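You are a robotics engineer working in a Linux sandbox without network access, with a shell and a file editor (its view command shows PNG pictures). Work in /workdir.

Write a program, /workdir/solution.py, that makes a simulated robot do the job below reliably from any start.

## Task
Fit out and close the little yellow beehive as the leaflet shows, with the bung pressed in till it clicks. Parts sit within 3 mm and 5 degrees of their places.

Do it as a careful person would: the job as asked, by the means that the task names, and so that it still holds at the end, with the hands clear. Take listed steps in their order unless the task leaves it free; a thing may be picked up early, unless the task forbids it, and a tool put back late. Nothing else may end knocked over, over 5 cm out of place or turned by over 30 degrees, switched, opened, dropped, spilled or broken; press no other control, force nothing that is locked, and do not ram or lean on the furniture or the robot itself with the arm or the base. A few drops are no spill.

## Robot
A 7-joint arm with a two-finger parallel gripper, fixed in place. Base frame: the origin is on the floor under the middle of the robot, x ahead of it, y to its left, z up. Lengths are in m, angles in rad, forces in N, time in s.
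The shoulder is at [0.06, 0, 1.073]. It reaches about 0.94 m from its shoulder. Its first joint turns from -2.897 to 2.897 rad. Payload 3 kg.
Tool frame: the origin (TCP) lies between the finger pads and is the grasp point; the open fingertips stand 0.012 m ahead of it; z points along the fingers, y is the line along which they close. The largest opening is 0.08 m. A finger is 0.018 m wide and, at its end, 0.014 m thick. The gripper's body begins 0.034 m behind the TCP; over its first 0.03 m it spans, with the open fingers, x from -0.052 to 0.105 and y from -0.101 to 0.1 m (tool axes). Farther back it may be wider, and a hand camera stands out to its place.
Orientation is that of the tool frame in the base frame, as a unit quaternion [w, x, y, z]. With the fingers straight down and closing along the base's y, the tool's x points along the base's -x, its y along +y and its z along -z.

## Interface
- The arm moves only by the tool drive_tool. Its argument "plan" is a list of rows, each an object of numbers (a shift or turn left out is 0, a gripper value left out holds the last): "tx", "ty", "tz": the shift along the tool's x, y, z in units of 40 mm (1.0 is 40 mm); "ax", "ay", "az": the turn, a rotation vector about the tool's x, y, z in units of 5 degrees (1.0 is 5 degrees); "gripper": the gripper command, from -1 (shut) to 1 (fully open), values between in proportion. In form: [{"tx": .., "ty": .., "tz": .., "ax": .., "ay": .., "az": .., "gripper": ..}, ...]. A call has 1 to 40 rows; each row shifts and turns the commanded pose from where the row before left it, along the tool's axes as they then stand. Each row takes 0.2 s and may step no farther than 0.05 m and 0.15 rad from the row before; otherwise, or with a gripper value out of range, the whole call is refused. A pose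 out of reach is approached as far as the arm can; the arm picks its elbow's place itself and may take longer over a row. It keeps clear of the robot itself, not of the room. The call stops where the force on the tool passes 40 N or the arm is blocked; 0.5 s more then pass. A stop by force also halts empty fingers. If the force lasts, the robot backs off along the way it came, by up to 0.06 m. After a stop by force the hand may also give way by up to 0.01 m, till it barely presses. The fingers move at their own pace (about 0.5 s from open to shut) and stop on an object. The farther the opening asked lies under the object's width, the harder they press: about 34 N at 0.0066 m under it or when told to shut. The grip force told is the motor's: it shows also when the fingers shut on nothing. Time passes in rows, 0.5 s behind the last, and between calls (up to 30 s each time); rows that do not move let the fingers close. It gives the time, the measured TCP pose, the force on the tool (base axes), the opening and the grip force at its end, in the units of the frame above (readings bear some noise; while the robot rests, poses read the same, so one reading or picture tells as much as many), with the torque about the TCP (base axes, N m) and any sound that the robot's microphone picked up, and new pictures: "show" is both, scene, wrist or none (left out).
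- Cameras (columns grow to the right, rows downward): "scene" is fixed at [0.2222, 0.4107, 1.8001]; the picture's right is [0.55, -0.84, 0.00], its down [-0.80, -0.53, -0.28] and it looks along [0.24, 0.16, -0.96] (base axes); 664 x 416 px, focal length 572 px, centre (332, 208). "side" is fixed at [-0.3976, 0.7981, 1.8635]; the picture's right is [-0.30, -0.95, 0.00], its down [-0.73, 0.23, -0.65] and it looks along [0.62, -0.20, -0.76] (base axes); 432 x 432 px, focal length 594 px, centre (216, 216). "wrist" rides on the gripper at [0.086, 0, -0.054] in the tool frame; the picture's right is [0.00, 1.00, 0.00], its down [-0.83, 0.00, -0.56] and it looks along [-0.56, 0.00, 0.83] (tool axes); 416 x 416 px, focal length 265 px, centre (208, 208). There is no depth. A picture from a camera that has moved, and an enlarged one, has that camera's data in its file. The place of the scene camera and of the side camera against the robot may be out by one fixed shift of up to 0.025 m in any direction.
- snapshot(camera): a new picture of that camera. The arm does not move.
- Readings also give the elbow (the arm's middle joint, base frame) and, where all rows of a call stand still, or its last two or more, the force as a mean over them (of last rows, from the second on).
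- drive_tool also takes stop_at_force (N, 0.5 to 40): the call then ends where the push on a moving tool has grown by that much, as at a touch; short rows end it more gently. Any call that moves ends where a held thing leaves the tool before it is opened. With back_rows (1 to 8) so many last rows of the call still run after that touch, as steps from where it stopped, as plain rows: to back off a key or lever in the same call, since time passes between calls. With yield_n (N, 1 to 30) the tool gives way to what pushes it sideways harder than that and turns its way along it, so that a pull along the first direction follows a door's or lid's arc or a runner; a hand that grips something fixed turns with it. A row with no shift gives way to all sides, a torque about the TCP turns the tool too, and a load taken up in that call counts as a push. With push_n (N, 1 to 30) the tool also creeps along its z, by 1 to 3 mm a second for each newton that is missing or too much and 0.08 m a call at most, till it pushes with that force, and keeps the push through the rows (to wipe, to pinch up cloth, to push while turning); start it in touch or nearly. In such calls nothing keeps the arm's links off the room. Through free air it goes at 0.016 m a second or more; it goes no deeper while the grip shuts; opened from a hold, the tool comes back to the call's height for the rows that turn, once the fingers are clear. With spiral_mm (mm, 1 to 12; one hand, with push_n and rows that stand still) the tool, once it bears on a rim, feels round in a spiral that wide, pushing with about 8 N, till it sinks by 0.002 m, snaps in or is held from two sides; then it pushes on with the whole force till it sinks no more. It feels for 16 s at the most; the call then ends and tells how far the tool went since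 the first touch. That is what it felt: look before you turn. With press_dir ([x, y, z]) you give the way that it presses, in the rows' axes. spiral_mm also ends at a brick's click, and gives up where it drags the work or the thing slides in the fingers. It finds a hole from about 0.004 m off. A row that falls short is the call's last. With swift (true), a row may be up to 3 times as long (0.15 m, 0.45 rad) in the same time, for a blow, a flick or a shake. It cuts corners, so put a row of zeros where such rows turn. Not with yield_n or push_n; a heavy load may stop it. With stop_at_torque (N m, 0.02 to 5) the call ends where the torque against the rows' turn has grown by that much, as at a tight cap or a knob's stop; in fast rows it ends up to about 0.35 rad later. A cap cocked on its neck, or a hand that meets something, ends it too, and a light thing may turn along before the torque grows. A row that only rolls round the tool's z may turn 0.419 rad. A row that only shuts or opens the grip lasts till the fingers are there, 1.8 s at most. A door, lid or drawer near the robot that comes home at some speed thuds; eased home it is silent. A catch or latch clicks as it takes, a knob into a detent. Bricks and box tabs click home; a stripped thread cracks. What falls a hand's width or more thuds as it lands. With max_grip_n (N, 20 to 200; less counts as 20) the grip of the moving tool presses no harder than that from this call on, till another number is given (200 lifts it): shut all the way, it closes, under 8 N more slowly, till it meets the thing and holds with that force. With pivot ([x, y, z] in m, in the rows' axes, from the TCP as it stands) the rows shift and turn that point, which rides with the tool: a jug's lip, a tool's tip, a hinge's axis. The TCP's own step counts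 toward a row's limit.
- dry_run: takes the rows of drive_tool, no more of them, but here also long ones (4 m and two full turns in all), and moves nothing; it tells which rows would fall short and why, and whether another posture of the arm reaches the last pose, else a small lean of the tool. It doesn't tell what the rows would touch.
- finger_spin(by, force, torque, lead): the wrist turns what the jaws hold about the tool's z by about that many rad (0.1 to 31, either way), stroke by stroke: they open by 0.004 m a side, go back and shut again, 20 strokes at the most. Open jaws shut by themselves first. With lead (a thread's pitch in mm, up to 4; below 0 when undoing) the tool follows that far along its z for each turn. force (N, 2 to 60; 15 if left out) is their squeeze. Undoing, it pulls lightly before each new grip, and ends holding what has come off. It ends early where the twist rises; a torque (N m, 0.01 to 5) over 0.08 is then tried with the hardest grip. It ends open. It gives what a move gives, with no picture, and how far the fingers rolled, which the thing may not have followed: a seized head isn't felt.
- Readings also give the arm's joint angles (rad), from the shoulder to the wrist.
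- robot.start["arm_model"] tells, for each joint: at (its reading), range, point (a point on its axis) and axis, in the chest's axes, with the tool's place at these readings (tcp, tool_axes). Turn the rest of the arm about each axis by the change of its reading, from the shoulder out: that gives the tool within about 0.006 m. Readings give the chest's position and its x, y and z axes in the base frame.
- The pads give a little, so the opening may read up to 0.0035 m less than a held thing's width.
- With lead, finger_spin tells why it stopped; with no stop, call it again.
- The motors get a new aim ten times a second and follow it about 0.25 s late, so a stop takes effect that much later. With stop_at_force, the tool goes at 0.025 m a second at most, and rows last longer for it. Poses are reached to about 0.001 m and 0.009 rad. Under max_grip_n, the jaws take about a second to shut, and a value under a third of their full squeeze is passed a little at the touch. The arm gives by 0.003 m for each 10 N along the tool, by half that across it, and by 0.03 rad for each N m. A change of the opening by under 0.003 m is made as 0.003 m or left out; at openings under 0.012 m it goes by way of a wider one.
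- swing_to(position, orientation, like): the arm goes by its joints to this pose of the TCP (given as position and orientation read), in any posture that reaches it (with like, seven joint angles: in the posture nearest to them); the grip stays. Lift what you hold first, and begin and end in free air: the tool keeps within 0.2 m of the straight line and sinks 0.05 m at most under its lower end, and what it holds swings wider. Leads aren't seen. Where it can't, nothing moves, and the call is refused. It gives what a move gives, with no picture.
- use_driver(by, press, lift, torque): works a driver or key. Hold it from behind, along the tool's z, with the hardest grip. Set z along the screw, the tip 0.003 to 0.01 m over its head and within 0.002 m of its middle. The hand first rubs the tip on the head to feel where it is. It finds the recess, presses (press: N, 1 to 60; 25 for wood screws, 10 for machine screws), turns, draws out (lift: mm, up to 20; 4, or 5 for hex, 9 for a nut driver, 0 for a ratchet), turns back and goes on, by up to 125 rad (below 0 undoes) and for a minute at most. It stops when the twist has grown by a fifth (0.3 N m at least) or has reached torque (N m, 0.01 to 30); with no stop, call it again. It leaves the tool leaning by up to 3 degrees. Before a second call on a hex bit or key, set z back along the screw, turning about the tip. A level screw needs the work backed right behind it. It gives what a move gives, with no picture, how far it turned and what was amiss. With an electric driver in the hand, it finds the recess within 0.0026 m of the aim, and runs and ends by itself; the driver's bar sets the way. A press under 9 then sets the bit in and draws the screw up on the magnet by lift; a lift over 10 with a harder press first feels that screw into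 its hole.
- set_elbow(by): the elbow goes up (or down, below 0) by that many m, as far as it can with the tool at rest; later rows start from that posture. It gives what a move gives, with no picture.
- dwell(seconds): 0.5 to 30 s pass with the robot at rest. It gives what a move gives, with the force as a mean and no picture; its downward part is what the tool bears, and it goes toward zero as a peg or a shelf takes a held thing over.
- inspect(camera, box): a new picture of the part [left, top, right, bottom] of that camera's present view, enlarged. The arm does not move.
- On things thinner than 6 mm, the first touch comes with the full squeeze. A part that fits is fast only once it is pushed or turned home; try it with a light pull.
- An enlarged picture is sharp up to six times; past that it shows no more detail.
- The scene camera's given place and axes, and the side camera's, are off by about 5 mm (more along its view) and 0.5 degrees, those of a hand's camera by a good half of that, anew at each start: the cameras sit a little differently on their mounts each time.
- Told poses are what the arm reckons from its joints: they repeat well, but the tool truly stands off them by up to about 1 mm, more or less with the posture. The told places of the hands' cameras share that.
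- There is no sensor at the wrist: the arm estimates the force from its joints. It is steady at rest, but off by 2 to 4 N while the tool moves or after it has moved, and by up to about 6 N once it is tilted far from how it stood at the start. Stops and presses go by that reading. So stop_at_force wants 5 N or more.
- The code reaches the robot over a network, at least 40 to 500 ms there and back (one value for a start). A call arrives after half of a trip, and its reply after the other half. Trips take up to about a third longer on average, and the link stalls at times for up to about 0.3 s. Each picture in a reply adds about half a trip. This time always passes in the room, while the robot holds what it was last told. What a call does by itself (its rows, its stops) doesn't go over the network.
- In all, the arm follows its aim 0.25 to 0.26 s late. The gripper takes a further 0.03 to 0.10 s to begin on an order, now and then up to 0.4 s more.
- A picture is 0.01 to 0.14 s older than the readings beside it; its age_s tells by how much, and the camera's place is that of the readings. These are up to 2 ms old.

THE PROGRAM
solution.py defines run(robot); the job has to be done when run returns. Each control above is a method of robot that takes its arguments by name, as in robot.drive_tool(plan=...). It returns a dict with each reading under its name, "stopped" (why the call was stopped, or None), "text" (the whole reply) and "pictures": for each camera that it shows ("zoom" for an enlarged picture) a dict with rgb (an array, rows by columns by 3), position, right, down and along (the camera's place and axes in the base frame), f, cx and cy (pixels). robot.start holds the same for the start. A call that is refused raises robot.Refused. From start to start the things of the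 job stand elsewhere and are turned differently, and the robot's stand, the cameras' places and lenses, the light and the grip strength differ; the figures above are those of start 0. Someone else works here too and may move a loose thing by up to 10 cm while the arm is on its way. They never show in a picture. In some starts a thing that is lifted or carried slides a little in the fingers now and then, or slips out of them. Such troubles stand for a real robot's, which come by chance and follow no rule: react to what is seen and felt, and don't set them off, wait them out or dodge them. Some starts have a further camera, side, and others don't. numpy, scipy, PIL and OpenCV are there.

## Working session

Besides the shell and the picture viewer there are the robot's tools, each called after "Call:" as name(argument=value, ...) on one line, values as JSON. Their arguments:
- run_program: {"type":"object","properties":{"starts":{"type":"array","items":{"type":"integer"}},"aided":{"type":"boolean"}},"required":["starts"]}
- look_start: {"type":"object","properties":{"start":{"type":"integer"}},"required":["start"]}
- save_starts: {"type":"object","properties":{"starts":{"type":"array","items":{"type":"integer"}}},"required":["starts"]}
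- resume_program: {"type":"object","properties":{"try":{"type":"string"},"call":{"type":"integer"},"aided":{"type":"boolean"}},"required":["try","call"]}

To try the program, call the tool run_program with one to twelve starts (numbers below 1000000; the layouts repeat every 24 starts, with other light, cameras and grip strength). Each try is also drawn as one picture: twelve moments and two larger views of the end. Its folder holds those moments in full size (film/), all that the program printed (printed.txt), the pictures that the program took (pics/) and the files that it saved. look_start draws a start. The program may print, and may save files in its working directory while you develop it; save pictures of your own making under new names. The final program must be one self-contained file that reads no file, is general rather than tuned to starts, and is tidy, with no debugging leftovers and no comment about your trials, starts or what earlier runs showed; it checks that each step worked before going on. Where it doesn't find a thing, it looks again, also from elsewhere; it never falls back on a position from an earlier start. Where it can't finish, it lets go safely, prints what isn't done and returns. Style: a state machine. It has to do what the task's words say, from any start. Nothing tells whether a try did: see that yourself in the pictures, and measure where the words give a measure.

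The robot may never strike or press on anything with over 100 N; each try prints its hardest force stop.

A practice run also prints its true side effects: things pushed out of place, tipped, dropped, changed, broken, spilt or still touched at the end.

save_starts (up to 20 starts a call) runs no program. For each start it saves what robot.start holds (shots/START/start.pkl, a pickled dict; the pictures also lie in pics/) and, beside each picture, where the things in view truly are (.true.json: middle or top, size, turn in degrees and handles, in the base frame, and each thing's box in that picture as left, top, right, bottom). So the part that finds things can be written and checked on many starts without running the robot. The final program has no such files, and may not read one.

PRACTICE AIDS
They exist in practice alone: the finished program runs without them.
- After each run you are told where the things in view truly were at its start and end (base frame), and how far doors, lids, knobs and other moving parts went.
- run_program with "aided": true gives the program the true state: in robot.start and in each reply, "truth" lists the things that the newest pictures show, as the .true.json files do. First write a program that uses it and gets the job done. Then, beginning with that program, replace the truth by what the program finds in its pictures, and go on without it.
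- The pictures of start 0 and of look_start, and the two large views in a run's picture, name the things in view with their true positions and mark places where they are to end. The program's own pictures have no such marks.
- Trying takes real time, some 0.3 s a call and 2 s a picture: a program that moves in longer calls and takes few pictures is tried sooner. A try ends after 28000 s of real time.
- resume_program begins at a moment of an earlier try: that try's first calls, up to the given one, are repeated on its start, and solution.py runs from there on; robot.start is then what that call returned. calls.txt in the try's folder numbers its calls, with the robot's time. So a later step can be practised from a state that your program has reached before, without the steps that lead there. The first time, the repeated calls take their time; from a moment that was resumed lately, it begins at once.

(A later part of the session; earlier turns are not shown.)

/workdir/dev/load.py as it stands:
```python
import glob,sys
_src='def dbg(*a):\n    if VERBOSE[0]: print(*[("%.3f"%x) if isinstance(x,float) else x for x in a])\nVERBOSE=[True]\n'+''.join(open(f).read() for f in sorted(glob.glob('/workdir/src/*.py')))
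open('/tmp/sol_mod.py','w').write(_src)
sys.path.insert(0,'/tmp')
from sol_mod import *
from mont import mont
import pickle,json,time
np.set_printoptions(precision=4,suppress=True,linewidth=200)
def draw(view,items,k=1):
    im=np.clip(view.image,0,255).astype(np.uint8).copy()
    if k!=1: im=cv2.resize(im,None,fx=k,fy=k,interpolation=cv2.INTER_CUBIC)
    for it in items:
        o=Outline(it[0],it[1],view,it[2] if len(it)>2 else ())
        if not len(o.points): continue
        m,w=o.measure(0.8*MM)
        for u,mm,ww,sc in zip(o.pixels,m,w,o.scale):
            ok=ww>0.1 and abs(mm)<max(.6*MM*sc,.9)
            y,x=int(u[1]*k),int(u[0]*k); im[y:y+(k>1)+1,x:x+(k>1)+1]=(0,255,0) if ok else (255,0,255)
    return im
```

```bash
cd /workdir/src; cat 60_steps.py
```

```text
# ----------------------------------------------------------------------------
# The leaflet's steps, and how each part is held for its step
# ----------------------------------------------------------------------------

@dataclass
class Grip:
    tool: np.ndarray    # the tool's pose in the part's frame
    entry: np.ndarray   # the same before the fingers close: in closing they may draw a light part over and turn it
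    width: float
    wide: float         # the opening with which they come down
    cost: float
    play: float = 3.5 * MM  # how much wider than the part they open to let it go

    @property
    def loose(self):
        return max(self.width + self.play, 13 * MM)

    def holds(self, opening):
        """Whether the shut fingers stand as far apart as they should on the part, which may have stayed askew."""
        askew = 20 * MM * np.sin(angle_between(self.entry, self.tool))
        return max(self.width - 4.5 * MM, 2 * MM) < opening < self.width + askew + 2.5 * MM


def grips(spots, heading, width, depths, tilt, asides=(0,), skews=(0,), handicap=0.0):
    """Ways to pinch a part from its top, in mm and degrees; the first spot and depth and that tilt are best.

    spots: places on its top. heading: the camera's side. depths: how far down the fingertips reach.
    asides, skews: how far off centre and how far turned the fingers may come down.
    """
    options = []
    for (i, place), (j, depth), lean in itertools.product(enumerate(spots), enumerate(depths), range(-24, 51, 4)):
        T = hand_pose(np.array(place) * MM, heading * DEG, lean * DEG) @ shift(z=-FINGER_TIP / 2)
        T = raised(T, (place[2] - depth) * MM - lowest(T, fingers(0)[:1]))
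        for aside, skew in itertools.product(asides, skews):
            entry = nudged(T, at_mm(*place), [0, 0, 0, 0, 0, skew * DEG]) @ shift(y=aside * MM)
            wide = ((width + 26 * np.sin(abs(skew) * DEG)) / np.cos(skew * DEG) + 2 * abs(aside) + 12) * MM
            cost = handicap + 0.15 * i + 0.6 * j + ((lean - tilt) / 25) ** 2 + abs(aside) / 8 + abs(skew) / 20
            if wide < WIDE_OPEN + 5 * MM:
                options.append(Grip(T, entry, width * MM, min(wide, WIDE_OPEN), cost))
    return options


def pinches(spots, axis, width, play=3.5):
    """Ways to pinch a part that has fallen over: closing along this axis of it, at the spots (mm), from all round."""
    options, axes = [], np.eye(3)
    for place, angle, side, back in itertools.product(spots, np.arange(0, 360, 12) * DEG, (1, -1), (0, 4, 8)):
        across, ahead = side * axes[axis], apply(turn(*axes[axis] * angle), axes[axis - 1])
        T = pose(np.c_[np.cross(across, ahead), across, ahead], (np.array(place) - back * ahead) * MM)
        options.append(Grip(T, T, width * MM, (width + 12) * MM, 1.5 + back / 8, play * MM))
    return options


@dataclass(eq=False)
class Step:
    """Putting a part on a seat. Places and heights are in mm from the seat."""
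    part: Thing
    base: Thing                     # what it goes on or in
    seat: np.ndarray                # its pose there
    grips: list
    halts: tuple = ((0, 0, 20),)    # places from which to look on the way in
    mouths: tuple = (10,)           # heights at which it is steadied before it goes straight on down
    slack: float = 8                # held up higher than this, it has missed its seat
    drops: tuple = (0,)             # heights from which it may be let go where the fingers have no room lower down
    leans: tuple = (0,)             # the degrees by which it may lean when it is let go
    cant: float = 0                 # the degrees by which it has to lean toward the front till then
    snug: bool = False              # whether it counts as seated only once it has been felt or heard to go home
    tolerance: float = 3.5          # seen farther from its seat than this, it is set right; most seats guide it home
    aside: bool = False             # whether it only moves the part about, to make room or to take it better
    over: "Step" = None             # the step that seats a part over which this one has to go
    again: bool = False             # whether the part is already there, but may have been dragged off its seat

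    @property
    def goal(self):
        """The part's pose on its seat; if it goes over another part, it shares its play with that."""
        goal = self.base.pose @ self.seat
        if self.over is None or self.over.part.holder is not self.base:
            return goal
        under, seat = self.over.part, self.over.goal
        return nudged(goal, seat, offset(nearest_turn(under.shape.alike(under.pose), seat), seat) * [0.4, 0.4, 0, 0, 0, 0.5])


def leaflet_steps(bench):
    """The steps in the leaflet's order."""
    hive, board = bench.hive, bench.board
    excluder_grips = grips([(0, 0, 88)], 90, 4, (20, 12), 12) + pinches([(0, 0, 79), (0, 38, 79)], 0, 4)
    feeder_grips = grips([(0, 0, 88)], 0, 12, (19, 12), 8)
    frame_grips = grips([(0, 0, 84)], 90, 16, (17, 12, 6), 10) + pinches([(0, 0, 80), (0, 24, 80), (0, 38, 80)], 0, 16)
    block_grips = grips([(0, -y, 22) for y in (2, 4, 6, 8, 10)], 90, 50, (13, 9), 20, (0, -11, 11))
    board_grips = grips([(x, y, 20) for y in (0, -20, -40) for x in (49, -49)], 90, 14, (13,), 4, (0, -12, 12))
    bung_grips = grips([(0, 0, 17.5)], 0, 37, (9.5,), 0, (0, -9, 9, -18, 18))
    roof_grips = grips([(0, 0, 57)], 0, 20, (19,), 8, (0, -12, 12))
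    board_step = Step(board, hive, at_mm(0, 0, 100), board_grips, [(0, 0, 20)], [4], 4.5, tolerance=2.3)
    board_again = replace(board_step, tolerance=1.7, again=True)
    return [
        Step(bench.excluder, hive, at_mm(SLOT_X, 0, 10), excluder_grips, [(6, 0, 104)], [94]),
        Step(bench.feeder, hive, at_mm(73, 0, 10), feeder_grips, [(0, 0, 104)], [94, 3], tolerance=1.6),
        *[Step(frame, hive, at_mm(x, 0, 15), frame_grips, [(0, 0, 100), (0, 0, 20)], [11], 5, (0, 8, 14))
          for frame, x in zip(bench.frames, NOTCH_X)],
        Step(bench.block, hive, at_mm(CRADLE[0], CRADLE[1] + 0.3, 10), block_grips, [(0, -4, 105)], [8], 2.2,
             cant=4, snug=True),
        board_step,
        Step(bench.bung, board, at_mm(0, 0, 0), bung_grips, [(0, 0, 36), (0, 0, 18)], [8], 3.5, snug=True),
        board_again,
        Step(bench.roof, hive, at_mm(0, 0, 90), roof_grips, [(0, 0, 45)], [19, 3], 5,
             snug=True, tolerance=1.6, over=board_again),
    ]


def spare_grips(bench):
    """Further grips that serve only to move things about on the table."""
    across = grips([(-x, 0, 22) for x in (0, 8, 16)], 0, 24, (15,), 0, (0, -12, 12, -24, 24), (0, -20, 20, -40, 40))
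    cornerwise = [grip for skew in (-8, 8, -16, 16, -24, 24) for grip in grips(
        [(0, 0, 22)], 90 + skew, 50 * np.cos(skew * DEG) + 23 * np.sin(abs(skew) * DEG), (15,), 20, handicap=abs(skew) / 20)]
    by_lug_or_foot = pinches([(0, 54, 80), (0, -54, 80)], 2, 8, 26) + pinches([(0, 0, 6), (0, 34, 6)], 0, 12)
    at_arms_length = grips([(-5, 0, 17.5), (-10, 0, 17.5)], 0, 37, (11,), 32, (0, -9, 9), handicap=1)
    return {
        **dict.fromkeys(bench.frames, by_lug_or_foot),
        bench.block: across + cornerwise + pinches([(0, 0, 11), (0, 7, 5), (0, 7, 17)], 0, 50)
                     + pinches([(0, 0, 12), (15, 0, 11)], 1, 23) + pinches([(16, 0, 11)], 2, 22),
        bench.feeder: pinches([(0, 0, 79)], 1, 12) + pinches([(0, 34, 55), (0, 34, 12), (0, 0, 12)], 0, 41),
        bench.bung: at_arms_length + pinches([(0, 0, 11.5), (0, 0, 8.5)], 0, 37),
        bench.rack: grips([(0, 54, 100), (0, -54, 100)], 0, 12, (20,), 4),
        bench.stand: grips([(0, y, 22) for y in (0, 25)], 90, 48, (15,), 4),
    }


def likeliest(missed):
    """Where (mm) to try next for a seat, with about 1 mm of play, that has been missed at these places."""
    grid = np.array(list(itertools.product(np.arange(-8, 9) * 0.3, repeat=2)))
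    fits = np.abs(grid[:, None] - np.vstack([grid, *missed])).max(2) < 1
    odds = np.exp(-(grid ** 2).sum(1)) * 0.25 ** fits[:, len(grid):].sum(1)
    return grid[(odds @ fits[:, :len(grid)]).argmax()]


@dataclass
class Plan:
    step: Step
    grip: Grip
    pick: np.ndarray    # the turn that makes the part lie the way round that the grip means
    place: np.ndarray   # its pose, so turned, against its seat when it is let go
    drop: float         # the same upward
    cost: float


EASY = 6.0      # a plan that costs no more than this needs no bettering
POSTURES = [np.eye(4), turn(x=np.pi / 2), turn(y=np.pi / 2), turn(x=np.pi)]     # upright, on a side, upside down


class Planner:
    def __init__(self, bench, steps):
        self.bench = bench
        self.setbacks = []      # poses of the tool from which taking a part has come to nothing
        self.handles = spare_grips(bench)
        for step in steps:
            if not step.again:
                self.handles[step.part] = step.grips + self.handles.get(step.part, [])

    def picks(self, part, T, options):
        """(cost, grip, turn) for each of the grips with which the part can be taken at T, the best first."""
        bench, ways = self.bench, []
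        obstacles, beside = bench.obstacles(part), Obstacles(bench.around(part))
        itself, bearing = Obstacles([(T, part.shape.hull)]), bench.arm.reach.bearing(T[:3, 3])
        for grip in options:
            tools = [(T @ spin @ grip.entry, spin) for spin in part.shape.alike(np.eye(4))]
            cost, tool, spin = min(((bench.strain(tool, grip.wide, obstacles, LIFT) + 0.2 * abs(wrap(yaw_of(tool) - bearing)),
                                     tool, spin) for tool, spin in tools), key=first)
            if np.isfinite(cost):
                cost += grip.cost + shortfall(itself.clearance(tool, HAND), 2 * MM, 8 * MM)
                cost += sum(1.5 * np.exp(-((offset(tool, P) / MM_DEG / 12) ** 2).sum()) for P in self.setbacks)
                if not np.allclose(grip.entry, grip.tool):
                    cost += shortfall(beside.clearance(tool @ inverse(grip.tool), part.shape.hull), 3 * MM, 10 * MM)
                hand = np.vstack([HAND, fingers(grip.wide)])
                if np.isfinite(cost) and all(solids.clearance(backed(tool, by), hand) > 0
                                             for by in (0, 0.02, 0.05) for solids in (itself, obstacles)):
                    ways.append((cost, grip, spin))
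        return sorted(ways, key=first)

    def seating(self, step, ways):
        """The best of the ways to take the part that also serves to seat it, or None."""
        bench, part, goal, best = self.bench, step.part, step.goal, None
        obstacles = bench.obstacles(part)
        for cost, grip, pick in ways:
            heading = yaw_of(part.pose @ pick @ grip.tool)
            spins = [pick] if part in bench.holders else part.shape.alike(np.eye(4))
            spins = [np.eye(4), turn(z=np.pi)] if step.aside and part.shape is BUNG else spins
            for drop, lean, spin in itertools.product(step.drops, step.leans, spins):
                total = cost + drop / 30 + abs(lean) / 12
                if best and total >= best.cost:
                    continue
                T = goal @ turn(x=step.cant * DEG) @ spin @ grip.tool @ turn(y=lean * DEG) @ inverse(grip.tool)
                T = raised(T, lowest(goal, part.shape.hull) - lowest(T, part.shape.hull))
                tool = raised(T @ grip.tool, drop * MM)
                total += bench.strain(tool, grip.loose, obstacles, LIFT) + 0.2 * abs(wrap(yaw_of(tool) - heading))
                if total < (best.cost if best else np.inf):
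                    best = Plan(step, grip, pick, inverse(goal) @ T, drop * MM, total)
        return best

    def free_places(self, part, T):
        """(room, pose) for the places on the table to which the part at T could be shifted."""
        bench, shape = self.bench, part.shape
        beside, core = Obstacles(bench.around(part)), (shape.corners(T) + apply(T, shape.middle)) / 2
        for x, y in itertools.product(np.arange(-0.6, 0.6, 0.025), repeat=2):
            way = shift(*bench.table.pose[:3, :2] @ (x, y))
            if bench.on_table(apply(way, core), 25 * MM):
                room = beside.clearance(way @ T, shape.hull)
                if room > 12 * MM:
                    yield room, way @ T

    def set_down(self, part, T, base=None, leans=(0,)):
        base = base or self.bench.table
        return Step(part, base, inverse(base.pose) @ T, self.handles[part], leans=leans, aside=True)

    def rests(self, part, posture, places=None):
        """Steps that set the part down in this posture, turned all ways, on free parts of the table or at the places.

        A part that has to be turned over may be let go leaning, as long as it is sure to fall into the posture.
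        """
        bench, shape = self.bench, part.shape
        if shape is FRAME and posture is POSTURES[0]:
            yield from self.hangings(part)
            return
        beside, rest = Obstacles(bench.around(part)), bench.table.pose @ raised(posture, -lowest(posture, shape.hull))
        size = np.ptp(shape.corners(posture), axis=0)
        most = 0.7 * np.arctan2(size[:2].min(), size[2]) / DEG
        if most < 12:
            return
        leans = sorted((lean for lean in np.arange(-45, 46, 7.5) if abs(lean) < most), key=abs)
        if abs(lean_of(part.pose) - lean_of(posture)) < 20 * DEG and places is None:
            leans = leans[:1]
        if places is None:
            places = [apply(T, shape.middle) for _, T in sorted(self.free_places(part, rest), key=lambda place: (
                0.1 * np.linalg.norm((place[1] - bench.hive.pose)[:3, 3]) - min(place[0], 0.07)))][::2][:45]
        for place, yaw in itertools.product(places, range(0, 180 if abs(posture[2, 2]) > 0.5 else 360, 45)):
            T = nudged(rest, middle_axes(shape, rest), [0, 0, 0, 0, 0, yaw * DEG])
            T = shift(*(place - apply(T, shape.middle))[:2]) @ T
            if beside.clearance(T, shape.hull) > 12 * MM:
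                yield self.set_down(part, T, leans=leans)

    def hangings(self, frame):
        """Steps that lay a frame's lugs on the walls of the holder or the hive, where it has room to swing down."""
        bench = self.bench
        beside = Obstacles(bench.around(frame))
        for base, x, side in itertools.product((bench.rack, bench.hive), (0, -12, 12, -24, 24, -36, 36, -48, 48, -60, 60),
                                               (1, -1)):
            lugs = base.pose @ at_mm(x, 0, 109)
            swing = [lugs @ turn(y=side * angle * DEG) @ at_mm(0, 0, -80) for angle in (-20, 0, 25, 50, 70, 90)]
            free = list(itertools.takewhile(lambda T: beside.clearance(T, FRAME.hull[1:]) > 2 * MM, swing))
            yield from (self.set_down(frame, T, base) for T in free[3:])

    def prospect(self, step, T):
        """The cost of the next move with the part at T: seating it or, if it lies over, turning it up on the spot."""
        part, lean = step.part, lean_of(T)
        if lean < 20 * DEG:
            plans = [self.seating(step, self.picks(part, T, step.grips))]
        else:
            ways = self.picks(part, T, self.handles[part])[:30]
            plans = [self.seating(rest, ways) for posture in POSTURES if 20 * DEG < lean - lean_of(posture) < 110 * DEG
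                     for rest in self.rests(part, posture, [apply(T, part.shape.middle)])]
        return min((plan.cost for plan in plans if plan), default=np.inf)

    def staging(self, step, limit):
        """A plan under this cost that sets the part down as upright as can be, and where it can be taken better."""
        part, lean, best = step.part, lean_of(step.part.pose), None
        ways = self.picks(part, part.pose, self.handles[part])[:60]
        for posture in POSTURES:
            gain = lean - lean_of(posture)
            for rest in self.rests(part, posture) if ways and -30 * DEG < gain < 125 * DEG else ():
                move = self.seating(rest, ways)
                if move and move.cost < limit:
                    after = 0 if rest.base is not self.bench.table else self.prospect(step, rest.goal)
                    cost = max(move.cost, min(after, EASY + 2) if gain > 60 * DEG else after)
                    if cost < limit:
                        best, limit = move, cost
                        if limit < max(ways[0][0] + 2, 3 if lean < 20 * DEG else EASY):
                            break
            if best:
                break
        return best

    def plan(self, step):
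        """A plan for the step, or else one that makes the step possible or easier; None if there is neither."""
        part = step.part
        best = self.seating(step, self.picks(part, part.pose, step.grips))
        if step.aside or part.shape is EXCLUDER or best and (best.cost < EASY or part.shape is FRAME):
            return best
        return self.staging(step, best.cost - 2 if best else np.inf) or best

    def pusher(self, part, direction, length):
        """(cost, first pose, last pose) of the shut fingers for pushing the part that far; None if they have no room."""
        bench, solid, options = self.bench, (part.pose, part.shape.hull), []
        obstacles, itself = bench.obstacles(part), Obstacles([solid])
        middle, heights = apply(part.pose, part.shape.middle), part.shape.corners(part.pose)[:, 2]
        bearing, hand = np.arctan2(direction[1], direction[0]), np.vstack([HAND, fingers(0)])
        for height, aside in itertools.product(np.linspace(heights.max() - 7 * MM, heights.min() + 7 * MM, 8),
                                               np.arange(-12, 13, 3) * MM):
            behind = apply(upright((*middle[:2], height), bearing), (-0.2, aside, 0))
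            spot = behind + direction * (cast(behind, direction, [solid]) - 14 * MM).clip(0, 1)
            for heading, tilt in itertools.product(np.arange(4) * np.pi / 2, np.array([0, 16, -16, 32]) * DEG):
                tool = hand_pose(spot, bearing + heading, tilt) @ shift(z=-FINGER_TIP / 2)
                if 0 < itself.clearance(shift(*-8 * MM * direction) @ tool, hand) < 20 * MM:
                    way = [shift(*direction * s) @ tool for s in (-8 * MM, length / 2, length + 3 * MM)]
                    if all(obstacles.clearance(backed(T, by), hand) > MM for T in way for by in (0, 0.03)):
                        cost = max(bench.strain(T, 0, obstacles, LIFT) for T in way)
                        options.append((cost + abs(aside) / 0.01 + (height - heights.min()) / 0.05, way[0], way[-1]))
        return min((option for option in options if np.isfinite(option[0])), key=first, default=None)

    def shove(self, part):
        """(first pose, last pose of the fingers, the part's new pose) for pushing it to where it can be taken; or None.

        On its way the part may brush along its neighbours.
        """
        bench, shape, T = self.bench, part.shape, part.pose
        beside = Obstacles(bench.around(part))
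        least = min(beside.clearance(T, shape.hull), 3 * MM) - 2.5 * MM
        along = min((T[:3, axis] for axis in np.argsort(shape.low - shape.high)[:2]), key=lambda v: round(abs(v[2]), 1))
        swings = np.array([0, 180, 90, -90, 45, -45, 135, -135]) * DEG
        directions = [apply(turn(z=swing), unit(along * [1, 1, 0])) for swing in swings]
        directions = [d for d in directions if self.pusher(part, d, 0.02)]
        for length in np.arange(0.02, 0.11, 0.01):
            directions = [d for d in directions if beside.clearance(shift(*d * length) @ T, shape.hull) > least - length / 5
                          and bench.on_table(apply(T, shape.middle)[None] + d * length, 10 * MM)]
            for direction in directions:
                nearly = shift(*direction * (length - 5 * MM)) @ T
                if any(cost < EASY for cost, _, _ in self.picks(part, nearly, self.handles[part])):
                    way = self.pusher(part, direction, length)
                    if way:
                        return *way[1:], shift(*direction * length) @ T
        return None

    def parking(self, thing):
        """Steps that set a thing aside: on the table, the nearest first, and last on the crown board's battens."""
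        bench, board = self.bench, self.bench.board
        places = sorted((T for _, T in self.free_places(thing, thing.pose)),
                        key=lambda T: np.linalg.norm((T - thing.pose)[:3, 3]))
        steps = [self.set_down(thing, T) for T in places[1:60]]
        if thing is bench.rack and board.holder is bench.table and board.pose is not None:
            steps.append(self.set_down(thing, pose(thing.pose[:3, :3], apply(board.pose, (0, 0, BOARD.high[2]))), board))
        return steps

    @contextmanager
    def supposing(self, thing, T):
        """For the time being, take a thing on the table to be at T or, with None, gone."""
        home, thing.place = thing.place, None if T is None else inverse(self.bench.table.pose) @ T
        yield
        thing.place = home

    def clearing(self, step):
        """A step that moves a neighbour out of this step's way, or None."""
        bench, part = self.bench, step.part
        neighbours = [thing for thing in bench.loose if thing.holder is bench.table and thing is not part.root
                      and thing.pose is not None and lean_of(thing.pose) < 5 * DEG]
        for thing in sorted(neighbours, key=lambda t: distance(part.pose[None, :3, 3], t.pose, t.shape.hull)[0])[:2]:
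            with self.supposing(thing, None):
                ideal = self.plan(step)
                options = [grip for _, grip, _ in self.picks(part, part.pose, self.handles[part])]
            ways = self.picks(thing, thing.pose, self.handles[thing]) if ideal else []
            for aside in self.parking(thing) if ways else ():
                limit = max(ideal.cost + 2, EASY)
                with self.supposing(thing, aside.goal):
                    plan = any(cost < limit for cost, _, _ in self.picks(part, part.pose, options)) and self.plan(step)
                if plan and plan.cost < limit and self.seating(aside, ways):
                    return aside
        return None
```

```bash
cd /workdir/src; sed -n 1,300p 70_machine.py
```

```text
# ----------------------------------------------------------------------------
# The state machine
# ----------------------------------------------------------------------------

class State(Enum):
    """Each state's value names the method that runs it and returns the next state."""
    FIND_HIVE = "find_hive"
    CALIBRATE = "calibrate"
    SURVEY = "survey"
    GLANCE = "glance"
    CHOOSE = "choose"
    MAKE_ROOM = "make_room"
    LOCATE = "locate"
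    GRASP = "grasp"
    CARRY = "carry"
    INSERT = "insert"
    RETRY = "retry"
    PRESS = "press"
    RELEASE = "release"
    CHECK = "check"
    SLIPPED = "slipped"
    SEARCH = "search"
    RECOVER = "recover"
    SWEEP = "sweep"
    BACK_OFF = "back_off"
    PUT_BACK = "put_back"
    GIVE_UP = "give_up"
    FINISH = "finish"
    END = None


TABLE_HEIGHTS = np.arange(0.6, 0.91, 0.05)
BEARINGS = np.array([0, -35, 35, -70, 70]) * DEG      # bearings, from the first one, from which to look for the hive
OVERVIEWS = [(0, 0), (0.28, 0), (-0.29, 0), (0.36, 0.14), (0.36, -0.14), (-0.36, 0.14), (-0.36, -0.14), (0, -0.16)]
IN_HOLDER = MM_DEG * [0.7, 0.7, 0.3, 0.2, 1, 0.4]
ON_SEAT = MM_DEG * [1.5, 1.5, 0.3, 0.3, 0.5, 1.5]
OFF_SEAT = MM_DEG * [2, 2, 2, 2, 2, 2]
SWAYS = (0, 3, -3)  # mm across the hive, for one try after another to get a part's foot past the rim
MOST_TRIES = 7      # to seat a part, before it is put back and taken anew
MOST_VISITS = 24    # to one state during one of the leaflet's steps


class Job:
    def __init__(self, robot):
        self.robot = robot
        self.arm = Arm(robot)
        self.home = self.arm.aim
        self.bench = Bench(self.arm)
        self.todo = leaflet_steps(self.bench)
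        self.planner = Planner(self.bench, self.todo)
        self.plan = None
        self.glances = []           # (tool pose, view) from before the part was taken
        self.former = None          # the part's pose in those views
        self.origin = None          # the step that would put it back where it was taken
        self.held = None            # its pose in the tool's frame
        self.tracked = False        # whether the last pictures of it bore that out
        self.last_seen = None       # its pose when it left the fingers
        self.misses = []            # the places (mm from its seat) where it has been held up since it was taken
        self.went_home = False      # whether it has been felt to go home since then or, the bung, heard to click
        self.reworks = 0            # how often a step has been gone over again because the next one kept failing
        self.halted = None          # the state in which a move was last blocked
        self.visits = Counter()     # how often each state has run for the present step

    def run(self):
        state = State.FIND_HIVE
        while state is not State.END:
            self.visits[state] += 1
            if self.visits[state] > MOST_VISITS:
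                state = State.END if state is State.GIVE_UP else State.GIVE_UP
                continue
            dbg('==', state.name, self.todo[0].part.name if self.todo else '')
            try:
                state = getattr(self, state.value)()
            except Slipped:
                dbg('SLIPPED', np.round(offset(self.arm.tool @ self.held, self.bench.hive.pose)[:3] / MM))
                self.let_go()
                state = State.SLIPPED
            except (Blocked, self.robot.Refused):
                dbg('BLOCKED')
                self.halted = self.halted if state is State.BACK_OFF else state
                state = State.BACK_OFF

    @property
    def part(self):
        return self.todo[0].part

    # Getting to know the bench

    def find_hive(self):
        """Find the hive roughly in a wide view, then exactly from close by. Each new try is made from elsewhere."""
        arm, bench, tries = self.arm, self.bench, self.visits[State.FIND_HIVE] - 1
        if tries:
            bearing = arm.reach.bearing(self.home[:3, 3]) + BEARINGS[tries % len(BEARINGS)]
            lookout = hand_pose(apply(upright(arm.reach.shoulder, bearing), (0.42, 0, 0.16)), bearing, 45 * DEG)
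            arm.rise(lookout[2, 3] - arm.aim[2, 3])
            arm.cross(lookout)
        rough, backing = max((spot_hive(view, TABLE_HEIGHTS, arm.reach.shoulder, 0.95)
                              for view in [arm.scene()] + ([arm.look()] if tries else [])), key=second)
        dbg('scene hive', backing)
        if backing > 0.4:
            top = apply(rough, (0, 0, HIVE.high[2]))
            arm.rise(rough[2, 3] + 0.36 - arm.aim[2, 3])
            arm.cross(arm.view_pose(top, arm.reach.bearing(top) + np.pi, 0, 0.31))
            T, backing = spot_hive(arm.look(), rough[2, 3] + np.arange(-0.04, 0.041, 0.02), top, 0.12)
            dbg('wrist hive', backing)
            if backing > 0.75:
                bench.table.pose, bench.hive.place = T, np.eye(4)
                return State.CALIBRATE
        return State.FIND_HIVE

    def calibrate(self):
        """See the hive from four sides: that gives the table's height and the hand camera's true seat."""
        arm, bench = self.arm, self.bench
        T, sightings = bench.hive.pose, []
        top = apply(T, (0, 0, HIVE.high[2]))
        for swing, tilt in np.array([(80, 0), (180, -10), (270, 10), (0, 35)]) * DEG:
            arm.cross(arm.view_pose(top, arm.reach.bearing(top) + swing, tilt, 0.29))
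            view = arm.look(HIVE.corners(T, 12 * MM))
            seen, backing = track(HIVE, T, [view], spans_for(HIVE, (16, 16, 9, 0, 0, 1)), ANYWHERE)
            dbg('calib', backing)
            if backing < 0.7:
                return State.FIND_HIVE
            sightings.append((view, fit(HIVE, seen, [view], ANYWHERE, 1.5 * MM)))
        T, arm.mount = calibrate(sightings)
        dbg('mount', np.round(offset(arm.mount, np.eye(4)) / MM_DEG, 2), 'hive', T[:3, 3], yaw_of(T) / DEG)
        bench.table.pose = upright(T[:3, 3], yaw_of(T))
        return State.SURVEY

    def overview(self, point):
        """A wide view of the table round a point, from above all that stands there."""
        arm = self.arm
        bearing = arm.reach.bearing(point)
        tool = arm.view_pose(apply(upright(point, bearing), (0.04, 0, 0)), bearing, 22 * DEG, 0.46)
        arm.rise(tool[2, 3] - arm.aim[2, 3])
        arm.cross(tool)
        return arm.look()

    def survey(self):
        bench, views = self.bench, []
        for count, (x, y) in enumerate(OVERVIEWS, 1):
            views.append(self.overview(apply(bench.table.pose, (x, y, 0))))
            if count < 3:
                continue
            if bench.leaflet.pose is None:
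                T = spot_leaflet(views, bench.table.pose)
                bench.leaflet.place = None if T is None else inverse(bench.table.pose) @ T
            for thing in bench.loose:
                if thing.pose is None:
                    bench.find(thing, views if count == 3 else views[-1:], bench.table.pose[:3, 3], 0.6)
            if all(thing.pose is not None for thing in bench.things):
                break
        bench.note_extent()
        for thing in bench.things: dbg('  at', thing.name, None if thing.pose is None else (np.round(thing.pose[:3, 3], 4), round(yaw_of(thing.pose) / DEG, 1)))
        return State.GLANCE

    def glance(self):
        """Look over both ends of the next part's way, for what has moved and for comparing should it get lost."""
        arm, bench, part = self.arm, self.bench, self.part
        if part.pose is None:
            return State.SWEEP
        way = (part.pose - bench.hive.pose)[:3, 3] * [1, 1, 0]
        way = way if np.linalg.norm(way) > 0.2 else 0.2 * unit(way + 0.01 * bench.hive.pose[:3, 0])
        arm.open(WIDE_OPEN)
        self.glances = []
        for point in bench.hive.pose[:3, 3] + np.outer((0, 1), way):
            view = self.overview(point)
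            bench.review(view, point)
            self.glances.append((arm.aim, view))
        self.former = part.pose
        dbg('STATE', [(t.name, t.holder and t.holder.name, None if t.pose is None else np.round(t.pose[:3], 5).tolist()) for t in [bench.table, *bench.things]])
        return State.CHECK if self.todo[0].again and not self.visits[State.CHECK] else State.CHOOSE

    # Taking a part

    def choose(self):
        step = self.todo[0]
        self.plan = self.planner.plan(step)
        if self.plan: dbg('plan', self.plan.cost, np.round(self.plan.grip.tool[:3, 3] / MM, 1), 'tilt', round(np.arcsin(self.entry()[2, 0]) / DEG), 'entry', np.round(offset(self.plan.grip.entry, self.plan.grip.tool) / MM_DEG), 'drop', self.plan.drop, *(['STAGING', np.round(offset(self.plan.step.goal, self.bench.hive.pose) / MM_DEG), 'lean', lean_of(self.plan.step.goal @ self.plan.place) / DEG] if self.plan.step is not step else []))
        return State.LOCATE if self.plan else State.MAKE_ROOM

    def make_room(self):
        """The fingers can't get at the part: push it out into the open, or else shift a neighbour first."""
        arm, step = self.arm, self.todo[0]
        shove = self.part.holder not in self.bench.holders and self.planner.shove(self.part)
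        if shove:
            begin, end, pushed = shove
            dbg('SHOVE!', np.round(offset(begin, self.bench.hive.pose) / MM_DEG), np.round((end - begin)[:3, 3] / MM))
            arm.open(0)
            self.bench.travel(arm.reach.drawn_in(raised(backed(begin, 0.03), 0.03), 0))
            if arm.feel(backed(begin, 0.03), 5 * MM) and arm.settle(begin):
                arm.feel(end, 3 * MM, 9)
                arm.feel(between(arm.aim, begin, 0.1))
                self.part.pose = pushed
            arm.rise(LIFT, 0.012)
            return State.SEARCH
        aside = not step.aside and self.planner.clearing(step)
        if not aside:
            return State.GIVE_UP
        dbg('CLEARING!', aside.part.name, np.round(offset(aside.goal, aside.part.pose) / MM_DEG))
        if aside.part in self.bench.holders and strayed(aside.part.shape, aside.goal, aside.part.pose) > 0.038:
            self.todo.insert(1, self.planner.set_down(aside.part, aside.part.pose))
        self.todo.insert(0, aside)
        self.origin = self.last_seen = None
        return State.GLANCE

    def entry(self):
        """The tool's pose for closing on the part."""
        return self.part.pose @ self.plan.pick @ self.plan.grip.entry

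    def over_part(self, by):
        """The same with the fingertips drawn back to this far over the part."""
        entry = self.entry()
        top = self.part.shape.corners(self.part.pose)[:, 2].max()
        return self.arm.reach.drawn_in(backed(entry, min(top - lowest(entry, fingers(0)), 0.04) + by), 0)

    def sight_part(self):
        """Look at the part, and first at its holder if it has one; False if it isn't where it was."""
        bench, part = self.bench, self.part
        whole = part.holder if part.holder in bench.holders else part
        view = self.arm.look(whole.shape.corners(whole.pose, 12 * MM))
        if whole is part:
            return bench.follow(part, view, (10, 10, 0, 0, 0, 10))
        return (bench.follow(whole, view)
                and bench.follow(part, view, (2, 0, 0, 0, 4, 0), IN_HOLDER, part.pose @ shift(z=8 * MM), step=MM))

    def locate(self):
        arm, bench, part = self.arm, self.bench, self.part
        was, over = part.pose, self.over_part(0.05)
        bench.travel(arm.reach.drawn_in(raised(over, max(bench.floor + 0.17 - over[2, 3], 0))))
        if bench.review(arm.look(), was[:3, 3]):
            return State.GLANCE
        arm.open(self.plan.grip.wide)
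        if not self.sight_part():
            return State.SEARCH
        return State.GRASP if strayed(part.shape, was, part.pose) < 7 * MM else State.CHOOSE

    def grasp(self):
        arm, bench, plan, part = self.arm, self.bench, self.plan, self.part
        if not arm.feel(self.over_part(12 * MM), 5 * MM, 10):
            self.planner.setbacks.append(self.entry())
            return State.SEARCH
        if not self.sight_part():
            return State.SEARCH
        arm.move(self.over_part(12 * MM))
        arm.settle(self.entry())
        dbg('at grasp', np.round(offset(arm.tool, self.entry()) / MM_DEG, 2), arm.force)
        if arm.tool[2, 3] > self.entry()[2, 3] + 2 * MM:
            return self.missed_grasp()
        arm.shut()
        dbg('shut', arm.width / MM, np.round(offset(arm.tool, self.entry()) / MM_DEG, 2), arm.force)
        if not plan.grip.holds(arm.width):
            arm.open(plan.grip.wide)
            return self.missed_grasp()
        self.held, arm.load, self.misses = inverse(plan.grip.tool), arm.width, []
        self.went_home = False
        self.origin = replace(plan.step, base=part.holder, seat=part.place, halts=plan.step.halts[:1], over=None)
        bench.lodge(part, None, None)
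        arm.rise(20 * MM, 5 * MM)
        return State.CARRY

    def missed_grasp(self):
        self.planner.setbacks.append(self.entry())
        self.arm.move(self.over_part(12 * MM), 5 * MM)
        return State.CHOOSE if self.visits[State.GRASP] % 3 else State.RECOVER

    # Seating it

    def over_seat(self, place):
        """The tool's pose that has the held part at this place (mm) from its seat."""
        step = self.plan.step
        return shift(*step.base.pose[:3, :3] @ place * MM) @ step.goal @ self.plan.place @ inverse(self.held)

    def from_seat(self):
        """Where (mm) the held part is, seen from its seat."""
        step = self.plan.step
        return (self.arm.tool @ self.held - step.goal @ self.plan.place)[:3, 3] @ step.base.pose[:3, :3] / MM

    def height(self):
        return self.from_seat()[2]

    def carry(self):
        """Take the part to its first halt; a frame goes along the middle of the frame holder and of the hive."""
        arm, bench, step = self.arm, self.bench, self.plan.step
        there, stops = raised(self.over_seat(step.halts[0]), 8 * MM), []
        if (np.linalg.norm(self.from_seat()[:2]) < 8 and self.height() < step.halts[0][2]
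                and angle_between(there, arm.aim) < 8 * DEG):
            return State.INSERT
        if self.part.shape is FRAME and {self.origin.base, step.base} == {bench.rack, bench.hive}:
            for holder, tool, other in ((self.origin.base, arm.aim, there), (step.base, there, arm.aim)):
                here, far = (offset(T, holder.pose)[0] for T in (tool, other))
                stops.append(shift(*holder.pose[:3, 0] * (np.sign(far) * holder.shape.high[0] - here)) @ tool)
        bench.travel(*stops, there, load=(self.held, self.part.shape.hull))
        return State.INSERT

    def sight_held(self):
        """Measure how the part sits in the fingers; gives the wide one of the views taken for that."""
        arm, shape = self.arm, self.part.shape
        corners = shape.corners(self.held, 5 * MM)
```

```bash
cd /workdir/src; sed -n 300,600p 70_machine.py
```

```text
        corners = shape.corners(self.held, 5 * MM)
        near_end = apply(arm.tool, corners[corners[:, 0] > corners[:, 0].max() - 0.06])
        views = [arm.look()] + ([arm.look(near_end)] if shape.radius < 0.1 else [])
        T, backing = track_held(shape, arm.tool @ self.held, views, arm.tool, self.bench.around(exact=True))
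        dbg('HELD1' if strayed(shape, T, arm.tool @ self.held) > 2 * MM else 'held', backing, np.round(offset(inverse(arm.tool) @ T @ self.plan.grip.tool, np.eye(4)) / MM_DEG, 1))
        if shape is ROOF:       # it shows little more than its rounded handle, which tells only of a clear slide
            slide = (T - arm.tool @ self.held)[2, 3]
            T = raised(arm.tool @ self.held, slide if abs(slide) > 3.5 * MM else 0)
        self.tracked = backing > 0.45
        if self.tracked:
            self.held = inverse(arm.tool) @ T
        return views[0]

    def sight_base(self, base, view, T):
        """Measure where a base stands, with the part at T. False if it isn't there, None if too little of it shows."""
        bench, hidden_by = self.bench, [(T, self.part.shape.hull)]
        if base is bench.table:
            return None
        seen = Outline(base.shape, base.pose, view, [*bench.around(base), *hidden_by]).share_seen
        if seen < 0.4 and bench.adjust(base, view, hidden_by):
            return True
        for least, ranges in ((0.13, (8, 8, 0, 0, 0, 3)), (0.25, (16, 16, 0, 0, 0, 9))):
            if seen > least and bench.follow(base, view, ranges, BENEATH, hidden_by=hidden_by):
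                return True
        return None if seen < 0.4 else False

    def line_up(self, halt):
        """Bring the part to this place before its seat, looking at both; False if that fails."""
        for _ in range(3):
            before = self.over_seat(halt)
            free = self.arm.feel(before, 4 * MM)
            view = self.sight_held()
            if self.sight_base(self.plan.step.base, view, self.arm.tool @ self.held) is False:
                return False
            if np.abs(offset(self.over_seat(halt), before) / MM_DEG).max() < 2.5:
                break
            self.arm.rise(self.over_seat(halt)[2, 3] - self.arm.aim[2, 3], 5 * MM)
        return free

    def lower(self, nudge):
        """Feel the part down onto its seat, or as far as the fingers can go; False if it hasn't got there."""
        arm, plan, step = self.arm, self.plan, self.plan.step
        sag = (arm.tool @ inverse(plan.grip.tool) - arm.tool @ self.held)[2, 3]
        last = (plan.drop - sag) / MM if plan.drop else -12
        free = arm.feel(self.over_seat((*step.halts[-1][:2], max(step.mouths[0], last) + 6)), 3 * MM)
        free = free and all(arm.settle(self.over_seat((*nudge, max(mouth, last)))) for mouth in step.mouths)
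        dbg('mouth', free, np.round(offset(arm.tool @ self.held, step.goal @ plan.place) / MM_DEG, 1))
        if free and last < step.mouths[-1]:
            free = arm.feel(raised(arm.aim, (last - self.height()) * MM))
        if not free and step.slack + 4 < self.height() < step.mouths[0] - 20:      # well in, and rubbing
            dbg('RUBBING!', self.height())
            free = arm.feel(raised(arm.aim, (last - self.height()) * MM), force=2 * TOUCH)
        dbg('down', free, np.round(offset(arm.tool @ self.held, step.goal @ plan.place) / MM_DEG, 1), arm.force)
        if plan.drop:
            return self.height() < last + 3
        if free or self.height() > step.slack:
            self.sight_held()
        return -8 < self.height() < step.slack

    def insert(self):
        """Try to seat the part. If the last try leaves it nearly home, it may be let go there and looked at."""
        arm, step = self.arm, self.plan.step
        arm.heard = ""
        at_seat = [(x, y) for x, y, height in self.misses if height < step.mouths[0] + 20]
        sway = SWAYS[(len(self.misses) - len(at_seat)) % len(SWAYS)]
        halts = [halt for halt in step.halts if halt[2] < self.height() + 10] or step.halts[-1:]
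        if all(self.line_up((x, y + sway, height)) for x, y, height in halts):
            if self.misses and not self.tracked and step is not self.origin:
                return State.PUT_BACK
            last_try = len(self.misses) == MOST_TRIES - 1 and not step.snug or step.base is self.bench.table
            self.went_home = self.lower(likeliest(at_seat))
            if self.went_home or last_try and -8 < self.height() < 24:
                return State.PRESS if self.part is self.bench.bung and step is self.todo[0] else State.RELEASE
        dbg('INSERT FAILED', self.height())
        return State.RETRY

    def retry(self):
        """Draw the part back for another try: straight out of its seat, then to the last halt that it has passed."""
        arm, step, height = self.arm, self.plan.step, self.height()
        self.misses.append(self.from_seat())
        x, y, halt = next((halt for halt in step.halts[::-1] if halt[2] > height), step.halts[0])
        arm.rise((step.mouths[0] - 6 - height) * MM, 5 * MM)
        arm.feel(self.over_seat((x, y, max(step.mouths[0], height) + 6)), 3 * MM)
        arm.rise((halt - self.height()) * MM, 5 * MM)
        return State.INSERT if len(self.misses) < MOST_TRIES else State.PUT_BACK

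    def press(self):
        """Press the bung harder, step by step, till it clicks; then ease off."""
        arm, idle, self.went_home = self.arm, self.arm.force, False
        for _ in range(9):
            arm.feel(raised(arm.aim, -3 * MM), MM, 15)
            dbg('pressed', self.height(), arm.force, arm.heard)
            self.went_home = "snap" in arm.heard
            if self.went_home or np.linalg.norm(arm.force - idle) > 30:
                break
        arm.rise(arm.tool[2, 3] - arm.aim[2, 3], 3 * MM)
        return State.RELEASE if self.went_home else State.RETRY

    def let_go(self):
        self.last_seen, self.held = self.arm.tool @ self.held @ inverse(self.plan.pick), None

    def release(self):
        arm, plan, step = self.arm, self.plan, self.plan.step
        arm.open(max(plan.grip.loose, arm.width + 3.5 * MM))
        self.let_go()
        self.bench.lodge(step.part, step.base, step.seat)
        arm.rise(LIFT, 0.012)
        if step is self.todo[0]:
            return State.CHECK
        if lean_of(self.last_seen) > 7 * DEG:
            return State.RECOVER
        if step is self.origin and step.base is self.bench.table and self.todo[0].over and self.reworks < 2:
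            self.reworks += 1
            return self.go_on_with([self.todo[0].over, *self.todo])
        return State.GLANCE if step is self.origin else State.CHOOSE

    def close_views(self, T, base):
        """Views of the part, at about T, from one side after another; the base shows how they fit together."""
        arm, bench, shape = self.arm, self.bench, self.part.shape
        points = np.vstack([shape.corners(T, 25 * MM)] + ([] if base is bench.table else [base.shape.corners(base.pose)]))
        measured = False
        for tool in bench.viewpoints(self.part, T, base)[:3]:
            bench.travel(tool)
            view, was = arm.look(points), base.pose
            found = self.sight_base(base, view, T)
            if measured and strayed(base.shape, was, base.pose) < 4 * MM:
                view.camera, base.pose = was @ inverse(base.pose) @ view.camera, was
            measured = measured or found
            yield view

    def seated(self, T):
        """Whether the part is on its seat if this is its pose. After each try to set it right, a little less is asked."""
        step, shape = self.todo[0], self.part.shape
        x, y, z, *angles = offset(nearest_turn(shape.alike(T), step.goal), step.goal) / MM_DEG
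        if step.aside:
            return np.hypot(x, y) < 10 and abs(z) < 6 and np.linalg.norm(angles) < 10
        if step.snug and not self.went_home:
            return False
        limit = max(step.tolerance, min(step.tolerance + 0.35 * (self.visits[State.CHECK] - 1), 2.7))
        level = np.hypot(*angles[:2]) < (1.5 if shape in (BOARD, ROOF) else 3.5)
        square = abs(angles[2]) < (0.55 * limit if shape is BOARD else 3.5) or shape is BUNG
        return np.hypot(x, y) < limit and abs(z) < 2.4 and level and square

    def go_on_with(self, steps):
        self.todo = steps
        self.glances, self.origin, self.last_seen, self.went_home = [], None, None, False
        self.visits.clear()
        return State.GLANCE if self.todo else State.FINISH

    def check(self):
        """Look at the part until the views together tell a pose on its seat from the best one off it."""
        step, part, views, sure = self.todo[0], self.part, [], False
        on_seat = rival = None
        for view in self.close_views(step.goal, step.base):
            views.append(view)
            others = self.bench.around(part, True, apart=True)
            on_seat = track(part.shape, step.goal, views, spans_for(part.shape, (3, 3, 0, 0, 0, 2), MM), ON_SEAT,
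                            others=others, hints=on_seat[:1] if on_seat else ())
            rival = track(part.shape, raised(step.goal, 5 * MM), views, spans_for(part.shape, (6, 4, 4, 5, 0, 2)),
                          OFF_SEAT, others=others, hints=rival[:1] if rival else ())
            dbg('CHECK', part.name, on_seat[1], np.round(offset(on_seat[0], step.goal) / MM_DEG, 1), 'rival', rival[1], np.round(offset(rival[0], step.goal) / MM_DEG, 1))
            T = (on_seat if on_seat[1] > rival[1] - 0.035 * len(views) else rival)[0]
            sure = support(part.shape, T, views, others, 1.2 * MM) > 0.95 - 0.15 * len(views)
            if sure and self.seated(T) and len(views) > bool(self.plan.drop):
                part.pose = T
                return self.go_on_with(self.todo[1:])
        dbg('OFFSEAT!')
        if sure and on_seat[1] > 0.75:
            part.pose = T
            return State.CHOOSE
        return State.RECOVER

    # Troubles

    def slipped(self):
        """A part that slips out just over the place where it came from has most likely dropped back."""
        self.arm.rise(0.06, 0.012)
        if strayed(self.part.shape, self.last_seen, self.origin.goal) < 0.03 and lean_of(self.origin.goal) < 5 * DEG:
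            self.bench.lodge(self.part, self.origin.base, self.origin.seat)
            return State.CHOOSE
        return State.RECOVER

    def search(self):
        """Look for the part, or its holder, upright on the table round where it was last seen."""
        bench, part = self.bench, self.part
        thing = part.holder if part.holder in bench.holders else part
        was = thing.pose
        if thing.holder is bench.table and lean_of(was) < 5 * DEG:
            if bench.find(thing, [self.overview(was[:3, 3])], was[:3, 3], 0.3):
                if strayed(thing.shape, was, thing.pose) > 4 * MM or self.visits[State.SEARCH] % 2:
                    return State.GLANCE if self.origin is None else State.CHOOSE
        return State.RECOVER

    def recover(self):
        """Find a part that has got away, in whatever posture, from what has changed since the glances."""
        arm, bench, step, part = self.arm, self.bench, self.todo[0], self.part
        believed = [] if part.pose is None else [part.pose]
        expected = believed + [T for T in (self.last_seen, step.goal, self.former) if T is not None]
        bench.lodge(part, None, None)
        traces = []
        for tool, before in self.glances:
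            arm.rise(tool[2, 3] - arm.aim[2, 3])
            arm.cross(tool)
            arm.open(WIDE_OPEN)
            traces.append(Traces(before, arm.look(), bench.solids(exact=True), (self.former, part.shape.hull)))
        hunt = Hunt(part.shape, traces, bench, expected, self.visits[State.RECOVER])
        dbg('HUNT', part.name, [np.round(T[:3], 5).tolist() for T in expected])
        for hints in [believed] * len(believed) + [[]] * 3:
            guesses = hunt.guesses(hints)
            middle = apply(guesses[0], part.shape.middle)
            base = next((bench.topmost(thing) for thing in (bench.hive, bench.rack) if thing.pose is not None
                         and distance(middle[None], thing.pose, thing.shape.hull)[0] < 0.05), bench.table)
            T, backing = hunt.settle(guesses, list(self.close_views(guesses[0], base)))
            dbg('FOUND!', backing, hunt.rate(T), np.round(offset(T, bench.hive.pose) / MM_DEG, 1), 'middle', apply(T, part.shape.middle), 'lean', lean_of(T) / DEG)
            if backing + 0.2 * max(hunt.rate(T) - 0.8, 0) > 0.6:
                return self.note_found(nearest_turn(part.shape.alike(T), self.former),
                                       bench.hive if base.root is bench.hive else bench.table)
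            hunt.rule_out(middle)
        return State.SWEEP

    def note_found(self, T, base):
        step, part = self.todo[0], self.part
        if self.seated(T):
            self.bench.lodge(part, step.base, inverse(step.base.pose) @ T)
            return self.go_on_with(self.todo[1:])
        if self.origin and self.origin.base in self.bench.holders and strayed(part.shape, T, self.origin.goal) < 4 * MM:
            base, T = self.origin.base, self.origin.goal
        self.bench.lodge(part, base, inverse(base.pose) @ T)
        return State.CHOOSE

    def sweep(self):
        """Look all over the bench for the part, or its holder, standing upright."""
        bench, part = self.bench, self.part
        thing = part.holder if part.holder in bench.holders else part
        if thing in bench.loose:
            bench.lodge(thing, bench.table, None)
            for x, y in OVERVIEWS:
                point = apply(bench.table.pose, (x, y, 0))
                if bench.find(thing, [self.overview(point)], point, 0.3):
                    return State.GLANCE
        return State.RECOVER if self.glances and self.visits[State.SWEEP] < 3 else State.GIVE_UP

    def back_off(self):
        """Get clear after a blocked move, and take up what was being done."""
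        arm, bench = self.arm, self.bench
        arm.drive(divided(arm.aim, arm.reach.drawn_in(raised(arm.aim, 0.04), 0), 8 * MM, 0.1))
        arm.unwind()
        if bench.extent is None:
            return State.FIND_HIVE
        if self.held is not None:
            return State.CARRY if self.visits[State.BACK_OFF] % 2 else State.PUT_BACK
        if self.halted is State.RELEASE:
            return State.CHECK if self.plan.step is self.todo[0] else State.CHOOSE
        if self.halted in (State.LOCATE, State.GRASP):
            self.planner.setbacks.append(self.entry())
            return State.CHOOSE
        return self.halted

    def put_back(self):
        """Return the part to where it came from, so as to have the hand and its camera free."""
        if self.plan.step is self.origin:
            return State.GIVE_UP
        self.planner.setbacks.append(self.origin.goal @ self.plan.pick @ self.plan.grip.entry)
        self.plan, self.misses = replace(self.plan, step=self.origin, place=self.plan.pick, drop=0.0), []
        return State.CARRY

    # Ending

    def give_up(self):
        arm = self.arm
        if self.held is not None:
            arm.feel(raised(arm.aim, self.bench.floor - arm.aim[2, 3]), 4 * MM)
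            arm.open(self.plan.grip.loose)
            self.let_go()
        print("Not done:", ", ".join(dict.fromkeys(step.part.name for step in self.todo)))
        return State.FINISH

    def finish(self):
        if self.bench.table.pose is not None:
            self.arm.rise(self.bench.floor + 0.3 - self.arm.aim[2, 3])
        return State.END


def run(robot):
    Job(robot).run()
```

```bash
cd /workdir; ls runs/057_start138 runs/057_start138/film | head -40; ls runs/057_start138/pics | wc -l; cat dev/rng; sed -n 1,200p dev/rec.py; grep -n "^\(47[0-9]\|48[0-9]\|49[0-9]\|50[0-9]\)" runs/057_start138/calls.txt | cut -c1-260
```

```text
runs/057_start138:
calls.txt
film
film.png
log.txt
pics
printed.txt
rec00.pkl
rec01.pkl
rec02.pkl
rec03.pkl
rec04.pkl
solution.py

runs/057_start138/film:
00_0s.png
01_47s.png
02_91s.png
03_157s.png
04_253s.png
05_351s.png
06_546s.png
07_723s.png
08_890s.png
09_1126s.png
10_1331s.png
11_1592s.png
332
#!/bin/bash
W=${4:-105} /workdir/dev/lg $1 | awk -F'[][]' -v a=$2 -v b=$3 '$2>=a && $2<=b' | grep -v "STOP touch\|lookout\|at grasp"; echo
from load import *
import re
class Rec:
    """Recorded run: .view(k) gives the View of call k, .tool(k) the tool pose then."""
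    def __init__(s,d):
        if not d.startswith('/'): d=(glob.glob('/workdir/runs/%s'%d)+glob.glob('/workdir/runs/%s_*'%d))[0]
        s.d=d; s.log=sum((pickle.load(open(f,'rb')) for f in sorted(glob.glob(d+'/rec*.pkl'))),[]); s.txt=open(d+'/log.txt').read()
        m=re.findall(r'mount \[([^\]]*)\]',s.txt)
        s.mount=nudged(np.eye(4),np.eye(4),np.array(m[-1].split(),float)*MM_DEG) if m else np.eye(4)
    def reply(s,k):
        while 'position' not in s.log[k][2]: k-=1
        return s.log[k][2]
    def tool(s,k):
        r=s.reply(k); w,x,y,z=r['orientation']; return pose(Rotation.from_quat([x,y,z,w]).as_matrix(),r['position'])
    def view(s,k):
        p=s.log[k][2]['pictures']; name=[n for n in p][0]
        if name=='scene': return View(p[name])
        return View(p[name],s.mount,[(s.tool(k),fingers(s.reply(k)['width'])+[[-1.5*MM],[1.5*MM]]*np.array([1,0,1]))])
    def pics(s): return [k for k,c in enumerate(s.log) if c[0] in('snapshot','inspect')]
    def truth(s,k,name):
        while k>=0:
            t=[x for x in (s.log[k][2].get('truth') or []) if x['name']==name]
            if t: return t
            k-=1
    def img(s,k):
        p=s.log[k][2]['pictures']; return np.asarray(p[[n for n in p][0]]['rgb'])
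    def T(s,k,name,near=None):
        t=s.truth(k,name); 
        if near is not None: t=sorted(t,key=lambda x:np.linalg.norm(np.array(x['centre'])-near))
        return t[0]
def show(ims,cols=3,h=None): mont(ims,'/tmp/a.png',cols,h)
class _R: pass
def bench_at(d,call=10**6):
    """Bench as the log's last STATE line before that call tells it."""
    d=(glob.glob('/workdir/runs/%s'%d)+glob.glob('/workdir/runs/%s_*'%d))[0]; txt=open(d+'/log.txt').read()
    m=[x for x in re.finditer(r'\[(\d+)\] STATE (.*)',txt) if int(x[1])<=call][-1]
    r=_R(); r.start=pickle.load(open('/workdir/shots/0/start.pkl','rb'))
    if glob.glob(d+'/rec*.pkl'): r.start=pickle.load(open(sorted(glob.glob(d+'/rec*.pkl'))[0],'rb'))[0][2]
    b=Bench(Arm(r)); names={t.name:t for t in [b.table,*b.things]}; st=eval(m[2])
    mm=re.findall(r'mount \[([^\]]*)\]',txt); b.arm.mount=nudged(np.eye(4),np.eye(4),np.array(mm[-1].split(),float)*MM_DEG)
    P={n:None if T is None else pose(Rotation.from_matrix(np.array(T)[:,:3]).as_matrix(),np.array(T)[:,3]) for n,h,T in st}
    for n,h,T in st:
        b.lodge(names[n],names.get(h),None if T is None else (inverse(P[h]) if h else np.eye(4))@P[n])
    first=eval(re.search(r'STATE (.*)',txt)[1]); c=np.vstack([names[n].shape.corners(inverse(b.table.pose)@np.vstack([T,[0,0,0,1]])) for n,h,T in first if h=='table' and n!='leaflet' and T])
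    b.extent=ConvexHull(c[:,:2]).equations
    return b
470:470 815.0 s drive_tool
471:471 815.1 s snapshot
472:472 822.5 s drive_tool
473:473 824.1 s drive_tool
474:474 824.2 s snapshot
475:475 825.3 s drive_tool
476:476 825.4 s inspect
477:477 831.3 s drive_tool
478:478 831.4 s inspect
479:479 832.2 s drive_tool
480:480 834.0 s drive_tool
481:481 835.2 s drive_tool
482:482 843.4 s drive_tool
483:483 845.2 s drive_tool
484:484 845.2 s snapshot
485:485 846.4 s drive_tool
486:486 846.5 s inspect
487:487 852.4 s drive_tool
488:488 852.5 s inspect
489:489 853.4 s drive_tool
490:490 855.2 s drive_tool
491:491 856.0 s drive_tool
492:492 856.7 s drive_tool
493:493 857.5 s drive_tool
494:494 858.3 s drive_tool
495:495 859.1 s drive_tool
496:496 859.9 s drive_tool
497:497 860.7 s drive_tool
498:498 861.5 s drive_tool
499:499 863.2 s drive_tool
500:500 864.9 s drive_tool
501:501 867.0 s drive_tool
502:502 874.3 s drive_tool
503:503 875.9 s drive_tool
504:504 878.5 s drive_tool
505:505 882.6 s drive_tool
506:506 883.8 s drive_tool
507:507 883.9 s snapshot
508:508 890.2 s drive_tool
509:509 891.0 s drive_tool
```

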